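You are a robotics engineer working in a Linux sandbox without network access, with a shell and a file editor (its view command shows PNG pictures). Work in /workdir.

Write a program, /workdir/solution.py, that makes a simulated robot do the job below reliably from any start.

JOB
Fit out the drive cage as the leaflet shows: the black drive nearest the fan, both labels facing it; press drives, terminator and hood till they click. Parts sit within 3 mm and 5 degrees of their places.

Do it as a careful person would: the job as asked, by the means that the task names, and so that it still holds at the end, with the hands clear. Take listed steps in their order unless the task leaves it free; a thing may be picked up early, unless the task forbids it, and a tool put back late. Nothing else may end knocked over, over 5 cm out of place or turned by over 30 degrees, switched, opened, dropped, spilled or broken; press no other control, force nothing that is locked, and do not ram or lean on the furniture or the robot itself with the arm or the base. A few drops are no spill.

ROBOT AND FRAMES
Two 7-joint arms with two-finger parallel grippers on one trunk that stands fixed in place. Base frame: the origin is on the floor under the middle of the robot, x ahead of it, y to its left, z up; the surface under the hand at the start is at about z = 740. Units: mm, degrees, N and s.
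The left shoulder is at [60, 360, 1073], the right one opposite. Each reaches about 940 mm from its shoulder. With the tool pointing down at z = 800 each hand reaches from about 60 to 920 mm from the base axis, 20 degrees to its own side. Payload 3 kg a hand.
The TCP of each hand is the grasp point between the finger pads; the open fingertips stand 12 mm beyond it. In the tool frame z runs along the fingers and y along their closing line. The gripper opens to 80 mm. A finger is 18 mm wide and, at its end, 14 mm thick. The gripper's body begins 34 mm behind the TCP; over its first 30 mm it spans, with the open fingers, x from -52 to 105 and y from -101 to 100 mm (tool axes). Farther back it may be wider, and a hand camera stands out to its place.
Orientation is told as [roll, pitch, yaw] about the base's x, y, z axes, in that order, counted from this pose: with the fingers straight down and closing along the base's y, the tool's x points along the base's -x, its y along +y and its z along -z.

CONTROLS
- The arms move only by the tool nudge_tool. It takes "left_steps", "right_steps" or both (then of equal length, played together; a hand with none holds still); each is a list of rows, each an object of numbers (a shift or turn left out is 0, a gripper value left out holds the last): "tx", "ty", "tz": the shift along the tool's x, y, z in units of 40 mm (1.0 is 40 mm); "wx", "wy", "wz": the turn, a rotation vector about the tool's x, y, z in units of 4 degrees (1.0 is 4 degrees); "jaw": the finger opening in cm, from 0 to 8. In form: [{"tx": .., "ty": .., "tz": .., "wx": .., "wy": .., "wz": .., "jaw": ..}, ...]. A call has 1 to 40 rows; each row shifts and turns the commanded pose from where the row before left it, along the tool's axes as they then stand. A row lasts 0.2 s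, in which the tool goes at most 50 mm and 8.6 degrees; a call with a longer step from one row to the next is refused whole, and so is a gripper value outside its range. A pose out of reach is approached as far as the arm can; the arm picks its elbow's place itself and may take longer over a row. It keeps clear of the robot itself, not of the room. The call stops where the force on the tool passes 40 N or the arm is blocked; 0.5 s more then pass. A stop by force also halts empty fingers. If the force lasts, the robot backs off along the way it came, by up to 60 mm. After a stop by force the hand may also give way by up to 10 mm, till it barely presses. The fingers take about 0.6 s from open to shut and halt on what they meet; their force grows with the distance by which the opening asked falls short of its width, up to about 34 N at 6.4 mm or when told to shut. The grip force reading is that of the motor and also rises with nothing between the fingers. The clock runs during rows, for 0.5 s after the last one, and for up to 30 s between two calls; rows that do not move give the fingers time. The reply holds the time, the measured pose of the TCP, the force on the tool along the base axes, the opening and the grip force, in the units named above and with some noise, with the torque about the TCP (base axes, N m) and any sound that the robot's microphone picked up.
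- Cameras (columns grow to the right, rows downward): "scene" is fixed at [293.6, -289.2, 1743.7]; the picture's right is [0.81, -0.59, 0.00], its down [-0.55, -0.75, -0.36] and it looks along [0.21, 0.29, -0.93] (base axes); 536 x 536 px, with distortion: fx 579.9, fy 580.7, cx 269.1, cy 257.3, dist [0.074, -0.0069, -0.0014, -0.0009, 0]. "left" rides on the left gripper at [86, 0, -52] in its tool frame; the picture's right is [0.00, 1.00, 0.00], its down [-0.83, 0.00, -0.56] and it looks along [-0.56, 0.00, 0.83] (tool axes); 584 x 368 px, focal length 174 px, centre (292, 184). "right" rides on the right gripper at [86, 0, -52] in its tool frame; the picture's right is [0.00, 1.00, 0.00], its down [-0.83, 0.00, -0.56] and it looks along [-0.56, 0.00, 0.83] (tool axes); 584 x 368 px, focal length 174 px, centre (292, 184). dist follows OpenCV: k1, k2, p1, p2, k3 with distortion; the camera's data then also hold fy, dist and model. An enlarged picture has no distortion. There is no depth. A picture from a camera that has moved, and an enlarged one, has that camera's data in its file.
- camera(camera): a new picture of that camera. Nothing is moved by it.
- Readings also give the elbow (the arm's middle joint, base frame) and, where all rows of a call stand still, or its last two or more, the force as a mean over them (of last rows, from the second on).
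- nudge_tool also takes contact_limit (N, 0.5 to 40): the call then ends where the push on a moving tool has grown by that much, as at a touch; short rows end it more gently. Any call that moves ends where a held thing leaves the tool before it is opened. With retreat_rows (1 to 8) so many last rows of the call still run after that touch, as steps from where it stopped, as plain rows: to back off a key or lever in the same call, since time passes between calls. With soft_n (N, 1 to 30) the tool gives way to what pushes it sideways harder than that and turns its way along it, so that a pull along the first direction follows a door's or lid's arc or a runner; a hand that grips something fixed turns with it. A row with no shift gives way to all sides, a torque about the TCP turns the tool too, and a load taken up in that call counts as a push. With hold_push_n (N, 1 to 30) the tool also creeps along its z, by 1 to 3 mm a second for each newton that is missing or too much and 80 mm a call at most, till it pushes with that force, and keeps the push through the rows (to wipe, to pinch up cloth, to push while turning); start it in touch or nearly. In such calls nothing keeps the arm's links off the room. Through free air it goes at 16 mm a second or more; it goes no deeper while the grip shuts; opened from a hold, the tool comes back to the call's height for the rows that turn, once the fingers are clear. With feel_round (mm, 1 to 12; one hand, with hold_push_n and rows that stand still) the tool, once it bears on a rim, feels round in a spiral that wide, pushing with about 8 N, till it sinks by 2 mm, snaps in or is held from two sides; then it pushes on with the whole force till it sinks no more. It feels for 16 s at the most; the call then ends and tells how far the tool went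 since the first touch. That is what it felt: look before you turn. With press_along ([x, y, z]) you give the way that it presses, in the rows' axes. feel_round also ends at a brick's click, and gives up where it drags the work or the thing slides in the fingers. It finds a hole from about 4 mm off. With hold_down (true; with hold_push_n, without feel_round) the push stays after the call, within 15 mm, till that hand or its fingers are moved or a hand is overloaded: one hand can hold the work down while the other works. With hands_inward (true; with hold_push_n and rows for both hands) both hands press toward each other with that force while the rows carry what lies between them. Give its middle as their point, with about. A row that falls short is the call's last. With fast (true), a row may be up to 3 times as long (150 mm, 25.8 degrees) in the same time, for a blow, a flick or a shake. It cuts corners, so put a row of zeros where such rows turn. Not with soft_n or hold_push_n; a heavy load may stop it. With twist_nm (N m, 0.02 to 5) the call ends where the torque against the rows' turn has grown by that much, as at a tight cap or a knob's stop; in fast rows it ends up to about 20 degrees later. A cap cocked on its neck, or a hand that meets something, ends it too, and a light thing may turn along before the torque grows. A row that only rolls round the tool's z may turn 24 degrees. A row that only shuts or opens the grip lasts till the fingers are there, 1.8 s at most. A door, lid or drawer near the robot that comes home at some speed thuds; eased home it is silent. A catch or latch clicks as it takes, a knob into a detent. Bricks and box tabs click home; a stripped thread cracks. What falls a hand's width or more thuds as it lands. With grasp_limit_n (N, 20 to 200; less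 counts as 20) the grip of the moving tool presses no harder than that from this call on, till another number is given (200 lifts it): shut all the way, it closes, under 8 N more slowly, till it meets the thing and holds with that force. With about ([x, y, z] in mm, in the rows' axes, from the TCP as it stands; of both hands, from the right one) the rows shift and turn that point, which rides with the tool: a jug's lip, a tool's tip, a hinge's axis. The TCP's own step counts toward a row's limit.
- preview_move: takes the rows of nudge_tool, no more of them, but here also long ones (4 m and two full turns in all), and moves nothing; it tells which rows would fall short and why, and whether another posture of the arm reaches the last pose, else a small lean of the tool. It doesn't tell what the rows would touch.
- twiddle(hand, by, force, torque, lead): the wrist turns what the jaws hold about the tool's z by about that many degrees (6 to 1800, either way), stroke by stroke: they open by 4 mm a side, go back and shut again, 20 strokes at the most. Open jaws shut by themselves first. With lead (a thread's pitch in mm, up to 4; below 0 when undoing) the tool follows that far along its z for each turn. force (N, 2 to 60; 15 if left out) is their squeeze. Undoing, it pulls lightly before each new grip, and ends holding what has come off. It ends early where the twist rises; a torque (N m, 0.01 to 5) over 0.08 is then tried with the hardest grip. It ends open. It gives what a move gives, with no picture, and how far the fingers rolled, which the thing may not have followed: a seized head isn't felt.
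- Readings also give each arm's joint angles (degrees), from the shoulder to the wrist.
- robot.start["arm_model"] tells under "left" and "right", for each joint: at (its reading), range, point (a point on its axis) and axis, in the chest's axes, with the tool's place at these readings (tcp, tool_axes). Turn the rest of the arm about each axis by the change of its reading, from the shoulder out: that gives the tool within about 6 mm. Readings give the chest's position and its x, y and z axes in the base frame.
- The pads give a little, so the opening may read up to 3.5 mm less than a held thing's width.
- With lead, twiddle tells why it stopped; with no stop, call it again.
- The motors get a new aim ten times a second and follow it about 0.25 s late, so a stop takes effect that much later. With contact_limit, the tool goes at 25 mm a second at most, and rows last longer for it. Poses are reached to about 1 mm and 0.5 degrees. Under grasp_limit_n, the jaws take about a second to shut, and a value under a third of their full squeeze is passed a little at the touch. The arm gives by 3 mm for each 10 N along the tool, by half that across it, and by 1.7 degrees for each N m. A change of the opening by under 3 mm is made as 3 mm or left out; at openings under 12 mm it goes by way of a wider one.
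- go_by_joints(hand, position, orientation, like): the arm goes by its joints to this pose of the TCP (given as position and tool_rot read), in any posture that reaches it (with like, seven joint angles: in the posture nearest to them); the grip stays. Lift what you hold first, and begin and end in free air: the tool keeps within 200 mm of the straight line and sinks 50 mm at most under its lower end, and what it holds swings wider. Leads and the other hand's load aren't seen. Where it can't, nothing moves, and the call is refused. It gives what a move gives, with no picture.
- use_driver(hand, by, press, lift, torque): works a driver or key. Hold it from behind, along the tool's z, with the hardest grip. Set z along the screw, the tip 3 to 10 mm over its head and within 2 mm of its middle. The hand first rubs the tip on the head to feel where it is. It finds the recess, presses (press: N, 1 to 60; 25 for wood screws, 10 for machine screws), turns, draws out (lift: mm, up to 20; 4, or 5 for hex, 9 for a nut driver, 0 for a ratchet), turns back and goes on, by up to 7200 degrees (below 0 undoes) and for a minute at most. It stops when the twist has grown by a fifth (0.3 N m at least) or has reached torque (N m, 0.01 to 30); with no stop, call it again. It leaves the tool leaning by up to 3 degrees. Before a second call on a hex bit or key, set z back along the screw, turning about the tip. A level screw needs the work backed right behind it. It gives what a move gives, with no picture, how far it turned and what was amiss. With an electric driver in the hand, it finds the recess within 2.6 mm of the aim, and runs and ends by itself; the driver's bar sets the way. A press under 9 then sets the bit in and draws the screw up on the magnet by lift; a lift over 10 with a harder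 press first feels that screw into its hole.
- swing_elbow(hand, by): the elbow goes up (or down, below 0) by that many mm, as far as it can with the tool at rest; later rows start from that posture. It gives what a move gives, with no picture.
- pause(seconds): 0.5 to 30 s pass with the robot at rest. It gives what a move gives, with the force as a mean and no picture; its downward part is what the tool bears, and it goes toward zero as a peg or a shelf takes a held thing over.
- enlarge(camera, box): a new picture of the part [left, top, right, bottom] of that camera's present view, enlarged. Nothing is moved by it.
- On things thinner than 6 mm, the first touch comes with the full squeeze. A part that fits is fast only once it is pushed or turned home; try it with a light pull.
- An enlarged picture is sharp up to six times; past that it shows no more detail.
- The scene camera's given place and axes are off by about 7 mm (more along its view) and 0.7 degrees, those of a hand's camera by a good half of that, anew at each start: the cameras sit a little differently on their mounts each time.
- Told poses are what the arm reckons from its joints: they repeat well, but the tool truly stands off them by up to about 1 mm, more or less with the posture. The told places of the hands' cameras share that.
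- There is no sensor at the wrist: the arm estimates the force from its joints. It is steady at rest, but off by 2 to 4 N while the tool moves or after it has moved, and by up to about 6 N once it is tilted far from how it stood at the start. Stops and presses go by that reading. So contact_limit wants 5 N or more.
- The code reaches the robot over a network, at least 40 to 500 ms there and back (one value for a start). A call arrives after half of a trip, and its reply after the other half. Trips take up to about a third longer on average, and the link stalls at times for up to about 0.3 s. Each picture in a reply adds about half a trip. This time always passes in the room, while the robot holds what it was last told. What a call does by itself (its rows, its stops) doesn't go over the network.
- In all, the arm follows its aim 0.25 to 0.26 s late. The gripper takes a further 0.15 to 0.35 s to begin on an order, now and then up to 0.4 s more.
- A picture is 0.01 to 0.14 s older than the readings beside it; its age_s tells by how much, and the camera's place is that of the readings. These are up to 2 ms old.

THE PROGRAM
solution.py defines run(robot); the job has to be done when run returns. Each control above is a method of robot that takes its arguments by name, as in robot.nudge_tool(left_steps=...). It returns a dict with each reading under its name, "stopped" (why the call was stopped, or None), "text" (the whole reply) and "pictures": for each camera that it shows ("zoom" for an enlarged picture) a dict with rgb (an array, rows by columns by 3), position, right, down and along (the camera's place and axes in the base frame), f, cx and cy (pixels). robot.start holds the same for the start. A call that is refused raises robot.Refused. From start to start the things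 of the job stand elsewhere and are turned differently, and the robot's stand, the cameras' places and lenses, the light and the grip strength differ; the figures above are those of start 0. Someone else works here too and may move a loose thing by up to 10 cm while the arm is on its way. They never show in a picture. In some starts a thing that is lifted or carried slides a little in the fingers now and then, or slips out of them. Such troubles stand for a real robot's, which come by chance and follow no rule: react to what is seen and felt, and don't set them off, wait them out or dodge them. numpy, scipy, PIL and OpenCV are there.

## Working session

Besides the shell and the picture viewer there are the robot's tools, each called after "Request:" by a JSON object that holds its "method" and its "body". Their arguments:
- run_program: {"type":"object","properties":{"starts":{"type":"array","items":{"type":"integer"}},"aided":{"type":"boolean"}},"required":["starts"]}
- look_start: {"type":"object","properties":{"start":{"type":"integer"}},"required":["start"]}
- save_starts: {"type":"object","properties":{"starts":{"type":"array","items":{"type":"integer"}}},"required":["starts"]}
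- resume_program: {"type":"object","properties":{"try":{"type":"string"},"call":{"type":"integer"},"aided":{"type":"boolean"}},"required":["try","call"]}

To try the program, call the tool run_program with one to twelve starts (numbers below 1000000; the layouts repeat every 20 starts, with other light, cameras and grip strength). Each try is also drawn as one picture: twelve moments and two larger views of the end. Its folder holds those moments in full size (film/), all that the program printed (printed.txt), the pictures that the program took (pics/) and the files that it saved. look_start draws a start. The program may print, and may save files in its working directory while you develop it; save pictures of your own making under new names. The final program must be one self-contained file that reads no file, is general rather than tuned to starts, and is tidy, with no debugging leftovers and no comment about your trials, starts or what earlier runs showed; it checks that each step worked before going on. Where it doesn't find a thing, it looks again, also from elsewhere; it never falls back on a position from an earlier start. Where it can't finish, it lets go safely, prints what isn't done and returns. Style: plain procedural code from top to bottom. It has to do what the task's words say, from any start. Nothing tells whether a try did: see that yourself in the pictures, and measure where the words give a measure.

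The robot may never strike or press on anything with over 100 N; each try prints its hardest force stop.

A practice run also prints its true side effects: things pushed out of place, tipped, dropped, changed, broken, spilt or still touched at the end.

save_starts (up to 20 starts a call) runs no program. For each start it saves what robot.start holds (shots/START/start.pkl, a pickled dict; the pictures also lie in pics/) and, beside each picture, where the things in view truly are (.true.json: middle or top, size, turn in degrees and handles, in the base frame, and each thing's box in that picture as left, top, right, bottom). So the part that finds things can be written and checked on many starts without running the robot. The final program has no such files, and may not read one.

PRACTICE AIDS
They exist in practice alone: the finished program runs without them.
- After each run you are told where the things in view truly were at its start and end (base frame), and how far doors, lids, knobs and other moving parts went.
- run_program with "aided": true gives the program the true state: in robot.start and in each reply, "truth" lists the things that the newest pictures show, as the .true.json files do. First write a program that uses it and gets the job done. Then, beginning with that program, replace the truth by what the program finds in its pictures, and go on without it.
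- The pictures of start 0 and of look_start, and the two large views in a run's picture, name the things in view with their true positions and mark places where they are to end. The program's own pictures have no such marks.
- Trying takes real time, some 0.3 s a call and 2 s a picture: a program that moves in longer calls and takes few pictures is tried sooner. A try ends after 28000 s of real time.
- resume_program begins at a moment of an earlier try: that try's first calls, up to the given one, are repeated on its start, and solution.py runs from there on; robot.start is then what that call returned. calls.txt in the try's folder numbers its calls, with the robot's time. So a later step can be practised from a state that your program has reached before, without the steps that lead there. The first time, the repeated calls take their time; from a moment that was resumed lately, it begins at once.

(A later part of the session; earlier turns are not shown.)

```bash
cd /workdir && cat p3_motion.py p5_job.py | head -c 29500
```

```text
# --------------------------------------------------------------------------------------------- motion

NOW = {}  # the robot and its latest readings
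ARMS = {"left": dict(side=1), "right": dict(side=-1)}
OTHER = {"left": "right", "right": "left"}
WORLD = {}  # the pose of each thing that is not in a hand
BASE = {}  # for each part, the holder or cage that it stands on; None if it lies loose
HINTS = {}  # for a part that has slipped out, the poses at which it may have come to rest
CLICKED = set()


class Trouble(Exception):
    """A step did not go as planned."""


def attempt(step, *arguments):
    """Do a step and tell whether it worked."""
    try:
        step(*arguments)
    except Trouble as trouble:
        print(f"Trouble: {trouble}.")
        return False
    return True


def call(control, **arguments):
    try:
        reply = getattr(NOW["robot"], control)(**arguments)
    except NOW["robot"].Refused as refusal:
        raise Trouble(f"{control} was refused: {refusal}") from refusal
    NOW.update(reply)
    NOW["clicks"] += any(sound in str(reply.get("heard")) for sound in ("snap", "click"))
    return reply


def tool(hand):
    return frame(NOW[hand + "_position"], NOW[hand + "_tool_rot"]) @ DOWN


def pose_of(base):
    return WORLD[base] if base else np.eye(4)


def camera_pose(shot):
    pose = frame(shot["position"])
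    pose[:3, :3] = Rotation.from_matrix(np.transpose([shot["right"], shot["down"], shot["along"]])).as_matrix()
    return pose


def wake(robot):
    NOW.update(robot.start, robot=robot, clicks=0)
    for notes in (WORLD, BASE, HINTS, CLICKED):
        notes.clear()
    for hand, arm in ARMS.items():
        shot = robot.start["pictures"][hand]
        shoulder = NOW["chest position"] + np.dot(robot.start["arm_model"][hand]["point"][0], NOW["chest axes"])
        ground = np.median(shot["rgb"], (0, 1)) + 1  # mostly the grey table, so it tells the camera's colour cast
        arm.update(aim=tool(hand), shoulder=shoulder, camera=inv(tool(hand)) @ camera_pose(shot), mount=np.eye(4),
                   lens={key: shot[key] for key in ("f", "cx", "cy")}, size=np.array(shot["rgb"].shape[1::-1]),
                   balance=np.float32((1.02, 1, .94) * (ground[1] / ground)), clarity=.8, held=None)
    NOW["wall"] = ARMS["right"]["shoulder"][1] - 190  # the y beyond which the room is not taken to be free


def posture(hand, pose):
    """The arm at this tool pose, elbow up: elbow, wrist, the span from shoulder to wrist and the wrist's angles."""
    shoulder, (x, y, axis, tcp) = ARMS[hand]["shoulder"], np.moveaxis(pose[..., :3, :], -1, 0)
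    forearm = unit(tcp - shoulder)
    for _ in range(4):
        out = unit(forearm - axis * dot(forearm, axis))
        wrist = tcp - 207 * axis - 88 * out
        way = unit(wrist - shoulder)
        span, up = dot(wrist - shoulder, way), unit((0, 0, 1) - way * way[..., 2:])
        near = (span ** 2 + 326.6 ** 2 - 392.8 ** 2) / (2 * span)
        elbow = shoulder + near * way + np.sqrt(np.maximum(326.6 ** 2 - near ** 2, 0)) * up
        forearm = unit(wrist - elbow - 82 * up)
    roll, bend = np.arccos(np.clip([dot(unit(np.cross(forearm, axis)), np.cross(up, way)), dot(forearm, axis)], -1, 1))
    turn = -ARMS[hand]["side"] * np.arctan2(dot(out, y), -dot(out, x))
    return elbow, wrist, span[..., 0], np.degrees([roll, bend, turn])[..., 0]


def within_reach(hand, pose, span=706):
    """The pose, drawn level towards the shoulder as far as the arm needs."""
    for _ in range(3):
        inward = unit((ARMS[hand]["shoulder"] - pose[:3, 3]) * (1, 1, 0))
        pose = frame(inward * max(posture(hand, pose)[2] - span, 0)) @ pose
    return pose


def stance(hand, pose):
    """Position, roll, pitch and yaw, with the yaw counted within the wrist's range."""
    roll, pitch, yaw = Rotation.from_matrix((pose @ DOWN)[:3, :3]).as_euler("xyz", degrees=True)
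    x, y, _ = pose[:3, 3] - ARMS[hand]["shoulder"]
    middle = np.degrees(np.arctan2(y, x)) - 45 * ARMS[hand]["side"]
    return np.r_[pose[:3, 3], roll, pitch, middle + wrap(yaw - middle)]


def line(hand, start, goal, step=40, eased=True):
    """Poses one row apart from `start` to `goal`."""
    a, b = stance(hand, start), stance(hand, goal)
    rows = max(np.linalg.norm((b - a)[:3]) / step, np.abs(b - a)[3:].sum() / 7.5)
    count = int(rows) + (3 if eased and rows > .3 else 1)
    pace = np.minimum(np.minimum(np.arange(count) + 1, count - np.arange(count)), 3 if eased else 1) / 3
    return [frame(s[:3], s[3:]) @ DOWN for s in a + np.outer(np.cumsum(pace) / pace.sum(), b - a)]


def follow(hand, poses, jaw=None, **options):
    """Take the tool through poses that are one row apart; tells why it stopped, if it did."""
    arm = ARMS[hand]
    for first in range(0, len(poses), 40):
        batch = poses[first:first + 40]
        steps = [untwist(inv(a) @ b) / (40, 40, 40, 4, 4, 4) for a, b in zip([arm["aim"]] + batch, batch)]
        rows = [dict(zip(("tx", "ty", "tz", "wx", "wy", "wz"), step.tolist())) for step in steps]
        if jaw is not None:
            rows[0]["jaw"] = min(jaw / 10, 8)
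        stopped = call("nudge_tool", **{hand + "_steps": rows}, **options)["stopped"]
        arm["aim"] = tool(hand) if stopped else batch[-1]
        if arm["held"] and NOW[hand + "_width"] < arm["width"] - 2:
            name, arm["held"] = arm["held"], None
            WORLD[name], BASE[name] = pose_of(BASE[name]) @ arm["origin"], None
            HINTS[name] = [standing(tool(hand) @ arm["grip"], TABLE - shape_of(name)["low"][2]), arm["goal"]]
            raise Trouble(f"the {name} slipped out of the fingers")
        if stopped:
            return stopped
    return None


def glide(hand, poses, jaw=None):
    """A move through free air, which has to arrive; where it falls short, the rest is tried once more."""
    for _ in range(2):
        stopped = follow(hand, poses, jaw)
        miss = np.linalg.norm(untwist(inv(poses[-1]) @ tool(hand)).reshape(2, 3), axis=1)
        if (miss > (2.5, 1.5)).any():
            ARMS[hand]["aim"] = tool(hand)
        if not stopped and (miss < (8, 4)).all():
            return
        if stopped or miss[0] > 30:
            break
        poses = line(hand, tool(hand), poses[-1])
    raise Trouble(f"the {hand} arm did not arrive ({stopped or 'out of reach'})")


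def move(hand, goal, step=40, jaw=None):
    glide(hand, line(hand, ARMS[hand]["aim"], goal, step), jaw)


def creep(hand, by, limit, up=(0, 0, 1)):
    """A straight move up or down, slowest near both ends, that ends at a push of `limit`; tells whether it did."""
    start, way = ARMS[hand]["aim"], [0]
    while way[-1] < abs(by):
        way.append(min(way[-1] + (4.9 if 26 < way[-1] < abs(by) - 18 else 2.2), abs(by)))
    stopped = follow(hand, [raised(start, np.sign(by) * gone, up) for gone in way[1:]], contact_limit=limit)
    if "row's line" in str(stopped):
        ARMS[hand]["aim"] = raised(start, (tool(hand) - start)[:3, 3] @ up, up)
    return bool(stopped)


def descend(hand, goal):
    """Level to above the goal, then down to it; nothing may be in the way."""
    drop = max(ARMS[hand]["aim"][2, 3] - goal[2, 3], 0)
    move(hand, raised(goal, drop), 15)
    if drop > 0 and creep(hand, -drop, 8):
        move(hand, raised(ARMS[hand]["aim"], 8))
        raise Trouble(f"the {hand} hand met something on its way down")


def settle(hand, goal, tip):
    """Bring the point `tip` of the tool frame onto its place at `goal`, by the running mean of the arm's misses."""
    for count in (1, 2, 3):
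        miss = carry(goal, tip) - carry(tool(hand), tip)
        if np.linalg.norm(miss[:2]) < .4 and abs(miss[2]) < 1:
            return
        move(hand, frame(miss / max(count - .5, 1)) @ ARMS[hand]["aim"])


def bear(hand, force):
    """Shift the aim by as much as the arm gives, so that the force on the tool comes close to this one."""
    axes, aim = tool(hand)[:3, :3], ARMS[hand]["aim"]
    shift = axes @ ((NOW[hand + "_force"] - force) @ axes * (.13, .13, .29))
    follow(hand, [frame(shift * part) @ aim for part in (.5, 1, 1, 1, 1)])


def jaws(hand, opening):
    """Open or shut the fingers; gives their width, or 0 if the hand was pushed away meanwhile."""
    stopped = follow(hand, [ARMS[hand]["aim"]], opening)
    follow(hand, [ARMS[hand]["aim"]] * 2)
    return 0 if stopped else NOW[hand + "_width"]


def ceiling():
    """A height a little above all things."""
    return max([outline(name, place)[:, 2].max() for name, place in WORLD.items()] + [TABLE + 165]) + 22


def aloft(pose, load=None):
    """The pose, raised so that the hand and its load (name and grip) pass over all things."""
    points = gripper(80)["points"] if load is None else np.r_[gripper(80)["points"], outline(*load)]
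    return raised(pose, max(ceiling() - carry(pose, points)[:, 2].min(), 0))


def load_of(hand):
    return (ARMS[hand]["held"], ARMS[hand]["grip"]) if ARMS[hand]["held"] else None


def straighten(hand):
    """Turns of the hand draw the elbow aside; bring it back to the top, with the tool where it is."""
    joints, (x, y, _) = np.array(NOW[hand + "_joint angles"]), tool(hand)[:3, 3] - ARMS[hand]["shoulder"]
    if abs(joints[2]) > 15:
        joints[[0, 2]] = np.degrees(np.arctan2(y, x)), 0
        with contextlib.suppress(Trouble):
            call("go_by_joints", hand=hand, position=NOW[hand + "_position"], orientation=NOW[hand + "_tool_rot"],
                 like=joints.tolist())
        ARMS[hand]["aim"] = tool(hand)


def travel(hand, goal, jaw=None):
    """Up and across to above the goal, with the other arm out of the way. Empty fingers take the opening."""
    start, load = ARMS[hand]["aim"], load_of(hand)
    if not np.allclose(goal, parking(hand)):
        park(OTHER[hand])
    up = within_reach(hand, aloft(start, load))
    path = [] if np.allclose(start, up, atol=.5) else line(hand, start, up)
    if not load:
        if path:
            glide(hand, path)
        straighten(hand)
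        path = []
    for pose in line(hand, up, aloft(goal, load), 36):
        path += line(hand, ([ARMS[hand]["aim"]] + path)[-1], within_reach(hand, aloft(pose, load)), 48, False)
    glide(hand, path, None if load else jaw)
    if not load:
        straighten(hand)


def parking(hand):
    """The left hand waits out to its side, the right one short of the wall."""
    shoulder = ARMS[hand]["shoulder"]
    aside = 280 if hand == "left" else NOW["wall"] + 190 - shoulder[1]
    return frame(shoulder + (0, 0, 77), (0, 0, np.degrees(np.arcsin(aside / 480)))) @ frame((480, 0, 0)) @ DOWN


def park(hand):
    if np.linalg.norm((ARMS[hand]["aim"] - parking(hand))[:3, 3]) > 20:
        travel(hand, parking(hand))


def clearance(hand, pose, opening, things):
    """The least gap between the hand or forearm at this pose and the things or the bounds of the free room."""
    body = gripper(opening)
    elbow, wrist = posture(hand, pose)[:2]
    forearm = wrist + np.outer(np.linspace(0, 1, 9), elbow - wrist)
    points = carry(pose, body["points"][::3])
    bounds = np.array([(0, 0, 1), (0, 1, 0), (-.81, 0, .58), (0, -.71, .71)])
    sides = (0, NOW["wall"], 0, WORLD["rail holder"][1, 3] + 400)
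    limits = (bounds * [(NOW["back"], y, TABLE) for y in sides]).sum(1)
    gap = (np.minimum((carry(pose, body["points"]) @ bounds.T).min(0), (forearm @ bounds.T).min(0) - 65) - limits).min()
    for name, place in things.items():
        shape = shape_of(name)
        if gap > 0 and np.linalg.norm(place[:2, 3] - pose[:2, 3]) < 450:
            gap = min(gap, distance(shape, carry(inv(place), points)).min(),
                      distance(shape, carry(inv(place), forearm)).min() - 65,
                      distance(body, carry(inv(pose) @ place, shape["points"][::2])).min())
    return gap


# ------------------------------------------------------------------------------------------------ job

RAILS = [f"rail {number}" for number in (1, 2, 3, 4)]
RAIL_SEATS = [frame((x, y, 20), (0, 0, 180 * (x > 0))) for x in (-51.1, 51.1) for y in (-25, 25)]
SEATS = {"silver drive": frame((0, 25, 20)), "black drive": frame((0, -25, 20)), "fan": frame((0, -67.45, 44.7)),
         "filter": frame((0, -86.8, 44.7)), "terminator": frame((108.2, -87, 23.4)), "hood": frame((0, 0, 136.8))}
RISE = {"rail": 125, "silver drive": 146, "black drive": 146, "fan": 101, "filter": 101, "terminator": 7, "hood": 31}
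CLICKS = ("silver drive", "black drive", "terminator", "hood")


def rise(name, base):
    """How far above its seat a part is clear of the seat's mouth."""
    return RISE[kind(name)] if base == "cage" else min(RISE[kind(name)], 38)


def hover(name, way, gap):
    """The tool's pose at this distance before it takes a part."""
    return raised(WORLD[name] @ way["before"], gap, way_out(WORLD[name] @ way["before"]))


def approach(name, way):
    """Bring open fingers round a part, looking at it on the way."""
    hand, home, up = way["hand"], BASE[name], way_out(WORLD[name] @ way["before"])
    travel(hand, hover(name, way, 45), way["opening"])
    if home and not base_stands(home, look(hand, outline(home, WORLD[home]))):
        find_again(hand, home)
        raise Trouble(f"the {home} has moved")
    if tool(hand)[2, 3] > hover(name, way, 45)[2, 3] + 20:
        check_part(hand, name)
        descend(hand, hover(name, way, 45))
    check_part(hand, name)
    move(hand, hover(name, way, 26))
    settle(hand, hover(name, way, 26), (0, 0, 0))
    if creep(hand, -26 - way["deeper"], 8, up) or way["deeper"]:
        if (tool(hand) - hover(name, way, 0))[:3, 3] @ up > 3:
            raise Trouble(f"the fingers met something beside the {name}")
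        move(hand, raised(tool(hand), 1.3, up))


def pick(name, way, goal):
    """Take a part and lift it a little."""
    approach(name, way)
    hand, grasp, up = way["hand"], hover(name, way, 0), way_up(name, way)
    grip = twist(untwist(inv(tool(hand)) @ grasp) * (1, 0, 1, 0, 1, 0)) @ inv(way["after"])
    width = jaws(hand, 0)
    if not max(way["width"] - 4.5, 1.5) < width < way["opening"] - PLAY + 3:
        jaws(hand, way["opening"])
        raise Trouble(f"the fingers missed the {name}")
    ARMS[hand].update(held=name, grip=grip, taken=grip, width=min(width, way["width"]), goal=goal,
                      origin=inv(pose_of(BASE[name])) @ WORLD.pop(name), grasp=inv(pose_of(BASE[name])) @ tool(hand))
    if creep(hand, 45, 15, up):
        creep(hand, (grasp - tool(hand))[:3, 3] @ up, 15, up)
        release(hand, BASE[name])
        if name in CLICKS and gap_between(name, WORLD[name], WORLD["cage"] @ SEATS[name]) < 3:
            CLICKED.add(name)
        raise Trouble(f"the {name} does not come free")


def measure(hand, base, seat):
    """Find the held part and the thing that is to take it in one picture; tells whether that thing has stayed."""
    arm = ARMS[hand]
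    name, part = arm["held"], tool(hand) @ arm["taken"]
    mouth = outline(name, WORLD[base] @ seat if base else part)
    picture = look(hand, np.r_[outline(name, part), mouth + (25, 25, 0), mouth - (25, 25, 0)])
    axes = frame(tool(hand)[:3, 3], (0, 0, heading(tool(hand))))
    spreads = [(.8, 1.2, .5, .3, .5, .5), (.8, 1.2, 8, .3, .5, .5), (3, 1.2, 6, .3, 4, .5)]
    if not BASE[name]:
        spreads = [(1.5, 1.2, 1.5, .7, 1.5, .7), (3, 1.5, 6, 3, 4, 4), (5, 3, 6, 8, 8, 12)]
    seen, share = refine(name, part, picture, spreads, axes)
    if share < FAIR:
        raise Trouble(f"the {name} does not show in the hand")
    arm["grip"] = inv(tool(hand)) @ seen
    if gap_between(name, seen, part) > 4:
        arm["taken"] = arm["grip"]
    in_sight = (np.abs(project(picture, mouth[::2]) / picture["size"] - .5) < .5).all(1).any()
    return not (base and in_sight) or base_stands(base, picture)


def has_room(hand, pose):
    """Whether a pose that has been corrected by what was seen is still fit for the arm and the hand."""
    return 285 < posture(hand, pose)[2] < 712 and clearance(hand, pose, round(ARMS[hand]["width"]), WORLD) > -10


def align(hand, base, seat):
    """Bring the held part to just above the mouth of its seat."""
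    arm = ARMS[hand]
    name, over = arm["held"], raised(seat, rise(arm["held"], base) + 6)
    searched = False
    for _ in range(6):
        if not measure(hand, base, seat) and not searched:
            find_again(hand, base)
            searched = True
            travel(hand, WORLD[base] @ over @ inv(arm["grip"]))
            continue
        goal = WORLD[base] @ over @ inv(arm["grip"])
        if not (has_room(hand, goal) and has_room(hand, WORLD[base] @ seat @ inv(arm["grip"]))):
            raise Trouble(f"the {name}'s place is out of reach")
        miss = np.linalg.norm(((goal - tool(hand)) @ arm["grip"])[:3, 3])
        if tool(hand)[2, 3] > goal[2, 3] + 4:
            descend(hand, goal)
        elif np.abs(untwist(inv(goal) @ tool(hand))[3:]).max() > .6 or miss > 4:
            move(hand, goal)
        settle(hand, goal, arm["grip"][:3, 3])
        if miss < 3:
            return
    raise Trouble(f"the {name} could not be lined up")


def height_left(hand, base, seat):
    return (tool(hand) @ ARMS[hand]["grip"] - WORLD[base] @ seat)[2, 3]


def touched_lightly():
    """Whether the last move ended at the light push that it was asked to feel for."""
    return "as was asked" in str(NOW["stopped"])


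def sink(hand, base, seat):
    """Lower the held part as far as it goes; once it is in the mouth, a light catch gets another push."""
    for limit in (7, 8, 11):
        touched = creep(hand, -height_left(hand, base, seat) - 9, limit)
        if not (touched_lightly() and 7 < height_left(hand, base, seat) < rise(ARMS[hand]["held"], base) - 22):
            break
    return height_left(hand, base, seat) if touched else np.inf


def press(hand, clicks, rest):
    """Press the held part straight down, harder and harder, and ease off again; tells whether it has clicked."""
    for force in (13, 18, 22, 26, 29, 32, 34, 34, 34):
        if NOW["clicks"] == clicks:
            bear(hand, rest + (0, 0, force))
    if NOW["clicks"] > clicks:
        CLICKED.add(ARMS[hand]["held"])
    for force in (18, 4, 2):
        bear(hand, rest + (0, 0, force))
    return NOW["clicks"] > clicks


def insert(hand, base, seat):
    """Put the held part into its seat, trying again a little aside where it catches."""
    arm, clicks = ARMS[hand], NOW["clicks"]
    name = arm["held"]
    latches = name in CLICKS and base == "cage"
    travel(hand, WORLD[base] @ seat @ inv(arm["grip"]))
    for offset in ((0, 0), (0, 0), (1, 0), (-1, 0), (0, 1), (0, -1)):
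        align(hand, base, seat @ frame((*offset, 0)))
        top, rest = arm["aim"], np.array(NOW[hand + "_force"])
        height = sink(hand, base, seat)
        if (height < 9 and press(hand, clicks, rest)) if latches else height < 3.5:
            return
        if creep(hand, top[2, 3] - arm["aim"][2, 3], 14) and latches and height_left(hand, base, seat) < 2:
            CLICKED.add(name)
            return
    raise Trouble(f"the {name} does not go home")


def bring_over(hand, goal):
    travel(hand, goal)
    move(hand, raised(goal, max(ARMS[hand]["aim"][2, 3] - goal[2, 3], 0)), 15)


def lower(hand, height):
    """Lower the hand to about this height, until its load rests; a light touch high up gets another push."""
    rest = np.array(NOW[hand + "_force"])
    for limit in (7, 9):
        creep(hand, min(height - ARMS[hand]["aim"][2, 3], 0) - 15, limit)
        if not (touched_lightly() and tool(hand)[2, 3] > height + 15):
            break
    bear(hand, rest + (0, 0, 1.5))


def lay(hand, place):
    """Put the held part on the table, allowing for how it sits in the fingers if the hand has room for that."""
    planned = place @ inv(ARMS[hand]["grip"])
    travel(hand, planned)
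    measure(hand, None, place)
    corrected = place @ inv(ARMS[hand]["grip"])
    goal = corrected if has_room(hand, corrected) else planned
    bring_over(hand, goal)
    lower(hand, goal[2, 3])


def release(hand, base):
    arm = ARMS[hand]
    name, arm["held"] = arm["held"], None
    WORLD[name], BASE[name] = tool(hand) @ arm["grip"], base
    jaws(hand, NOW[hand + "_width"] + PLAY)
    upright = abs(WORLD[name][2, 2]) > .75
    move(hand, raised(arm["aim"], 45) if upright else raised(arm["aim"], -60, arm["aim"][:3, 2]), 10)


def seated(hand, name, seat):
    """Whether a part that has been let go is seen in its seat, from here or from a second standpoint."""
    for yaw in (None, -30, 30):
        top = outline(name, WORLD["cage"] @ seat)[1::2]
        if yaw is not None:
            travel(hand, viewpoint(hand, top.mean(0), 200, yaw))
        picture = look(hand, np.r_[top + (30, 30, 10), top - (30, 30, 40)])
        if not base_stands("cage", picture):
            find_again(hand, "cage")
            continue
        place = WORLD["cage"] @ seat
        seen, share = refine(name, place, picture, [(.5, .5, .7, .2, .2, .7), (1.5, 1.5, 5, 1, 1, 2)])
        if share > FAIR and gap_between(name, seen, place) < 3:
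            WORLD[name], BASE[name] = standing(WORLD["cage"]) @ seat, "cage"
            return True
    return False


def dropped_in(name, seat):
    """Whether a part that was lost above its seat has come to sit in it."""
    place = WORLD["cage"] @ seat
    hand = min(ARMS, key=lambda hand: np.linalg.norm((tool(hand) - place)[:3, 3]))
    above = np.linalg.norm((last_seen(name) - place)[:2, 3]) < 12
    return above and seated(hand, name, seat)


def put_back(hand):
    """Return the held part to its pocket, or else set it down where it was taken."""
    arm = ARMS[hand]
    name = arm["held"]
    if name in CLICKED:
        release(hand, "cage")
    elif BASE[name] and attempt(insert, hand, BASE[name], arm["origin"]):
        release(hand, BASE[name])
    elif arm["held"]:
        grasp = pose_of(BASE[name]) @ arm["grasp"]
        attempt(bring_over, hand, grasp)
        if arm["held"]:
            lower(hand, grasp[2, 3])
            release(hand, None)


def next_leg(name, goal):
    """The next way and stop for a part: the goal, else a pocket, else the table, standing or first lying on it."""
    _, way, stop = route(name, WORLD[name], goal, [pockets(name)])
    if not way:
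        stands = clearings(name, [(0, 0, 0)], 35) if shape_of(name)["high"][2] < 120 else []  # tall parts would topple
        beds = [clearings(name, [rest, -rest], 55) for rest in np.array([(0, 90, 0), (90, 0, 0)])]
        _, way, stop = route(name, WORLD[name], goal, [pockets(name), stands, *beds])
    return way, stop


def drag(name):
    """Draw a loose part that no hand can take out into the open, with the shut fingertips pressed on it."""
    hand, pose, shift = next(drags(name) if not BASE[name] else iter(()), (None, None, None))
    if not hand:
        raise Trouble(f"no arm can bring the {name} to its place")
    travel(hand, pose, 0)
    descend(hand, raised(pose, 12))
    creep(hand, -24, 6)
    follow(hand, line(hand, ARMS[hand]["aim"], frame(shift) @ ARMS[hand]["aim"], 4), hold_push_n=6, soft_n=10)
    ARMS[hand]["aim"] = tool(hand)
    WORLD[name] = frame((tool(hand) - pose)[:3, 3] * (1, 1, 0)) @ WORLD[name]
    move(hand, raised(tool(hand), 45), 10)


def install(name, seat):
    """Bring a part to its seat in the cage, in one leg or several."""
    for _ in range(6):
        if name in CLICKED:
            WORLD[name], BASE[name] = WORLD["cage"] @ seat, "cage"
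            return
        if not BASE[name]:
            if name not in CLICKS and dropped_in(name, seat):
                return
            seek(name)
        if name == "hood":
            seat = min((seat, seat @ HALF_TURN), key=lambda pose: cost_of(name, WORLD[name], WORLD["cage"] @ pose))
        way, target = next_leg(name, ("cage", seat))
        if not way:
            drag(name)
            raise Trouble(f"the {name} lay where no hand could take it")
        base, stop = target
        pick(name, way, pose_of(base) @ stop)
        if base:
            insert(way["hand"], base, stop)
        else:
            lay(way["hand"], stop)
        release(way["hand"], base)
        WORLD[name] = pose_of(base) @ stop
        if base == "cage" and (seated(way["hand"], name, seat) or name in CLICKED):
            return
        if base == "cage":
            BASE[name] = None
            break
    raise Trouble(f"the {name} does not sit in its place")


def survey(hand, holder):
    """Find the cage, calibrate the hand's camera on it, and find the holder on that side."""
    WORLD["cage"] = discover(hand, "cage", (650, 0), {})
    calibrate(hand)
    take_stock(hand, holder, WORLD["cage"][:2, 3] + (-20, 280 * ARMS[hand]["side"]))
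    if hand == "right":
        NOW["wall"] = WORLD[holder][1, 3] - 340
    else:
        NOW["back"] = max(np.mean([WORLD[holder][0, 3] for holder in STOCK]) + 200,
                          outline("cage", WORLD["cage"])[:, 0].max() + 40)  # the leaflet leans back from this x


def empty_hands():
    """Put back what the hands hold; tells whether they are empty."""
    for hand in 2 * list(ARMS):
        if ARMS[hand]["held"]:
            attempt(put_back, hand)
    return not any(arm["held"] for arm in ARMS.values())


def fit_out(to_do):
    """Install the listed parts in their order and strike them off; a troublesome rail waits for the other rails."""
    for hand, arm in ARMS.items():
        move(hand, raised(arm["aim"], max(parking(hand)[2, 3] - arm["aim"][2, 3], 0)))
    for hand, holder in (("right", "drive holder"), ("left", "rail holder")):
        if not any(attempt(survey, hand, holder) for _ in range(4)):
            return
    costs = np.array([[cost_of(name, WORLD[name], WORLD["cage"] @ seat) for seat in RAIL_SEATS] for name in RAILS])
    seats = {RAILS[i]: RAIL_SEATS[j] for i, j in zip(*linear_sum_assignment((costs + 1) ** 2))} | SEATS
    troubles = dict.fromkeys(to_do, 0)
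    while empty_hands() and to_do and max(troubles.values()) < 10:
        name = min((name for name in to_do if kind(name) == kind(to_do[0])), key=lambda name: troubles[name] // 2)
        if attempt(install, name, seats[name]):
            to_do.remove(name)
        else:
            troubles[name] += 1


def run(robot):
    wake(robot)
    to_do = RAILS + list(SEATS)
    attempt(fit_out, to_do)
    for hand in ARMS:
        attempt(park, hand)
    print(f"Not done: {', '.join(to_do)}." if to_do else "The cage is fitted out.")
```

```bash
cd /workdir && cat p3_motion.py p5_job.py | tail -c +29501; cat rk.py st.py
```

```text
from st import *
import ov,sys
def pics(run,a,b):
    D=ov.load(run);d=glob.glob(f'/workdir/runs/{run}*')[0]
    C=[l.split() for l in open(d+'/calls.txt')];C=[int(c[0]) for c in C if c[-1] in('camera','enlarge')]
    return [ov.pic(D,i+1) for i,c in enumerate(C) if a<c<=b]
def parts(name,guess,P,doubt=2.5):
    shape,scene=shape_of(name),scene_without(name)
    spread = np.repeat((1, 150 / np.linalg.norm(shape["high"] - shape["low"])), 3) * doubt
    pose,share=fit(shape,guess,P,scene,spread)
    shown=[edges_in(p,shape,pose,scene)[4].sum() for p in P]
    return pose,dict(share=round(share,2),shown=np.round(shown,1),n=len(shape['points']),cuts=cuts(name,pose),below=cuts(name,raised(pose,-12)),d=untwist(inv(guess)@pose))
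if __name__=='__main__':
    np.set_printoptions(precision=2)
    state('029_start99',73);P=pics('029_start99',73,94);print(len(P))
    for k in (1,3,6): print(parts('rail 1',HINTS['rail 1'][1],P[:k])[1])
    state('029_start98',196);n=[k for k in HINTS][-1];P=pics('029_start98',196,240);print(len(P),n)
    for k in (1,3,6): print(parts(n,HINTS[n][1],P[:k])[1])
from tp4 import *
import glob,re
np.set_printoptions(precision=1,suppress=True,linewidth=200)
def state(run,call):
    d=glob.glob(f'/workdir/runs/{run}*')[0];setup(int(d.split('start')[1])%20)
    S=pickle.load(open(f'{d}/state_{call}.pkl','rb'))
    for k in('ARMS','WORLD','BASE','HINTS'): globals()[k].clear();globals()[k].update(S[k])
    NOW.update(S['keep'])
```

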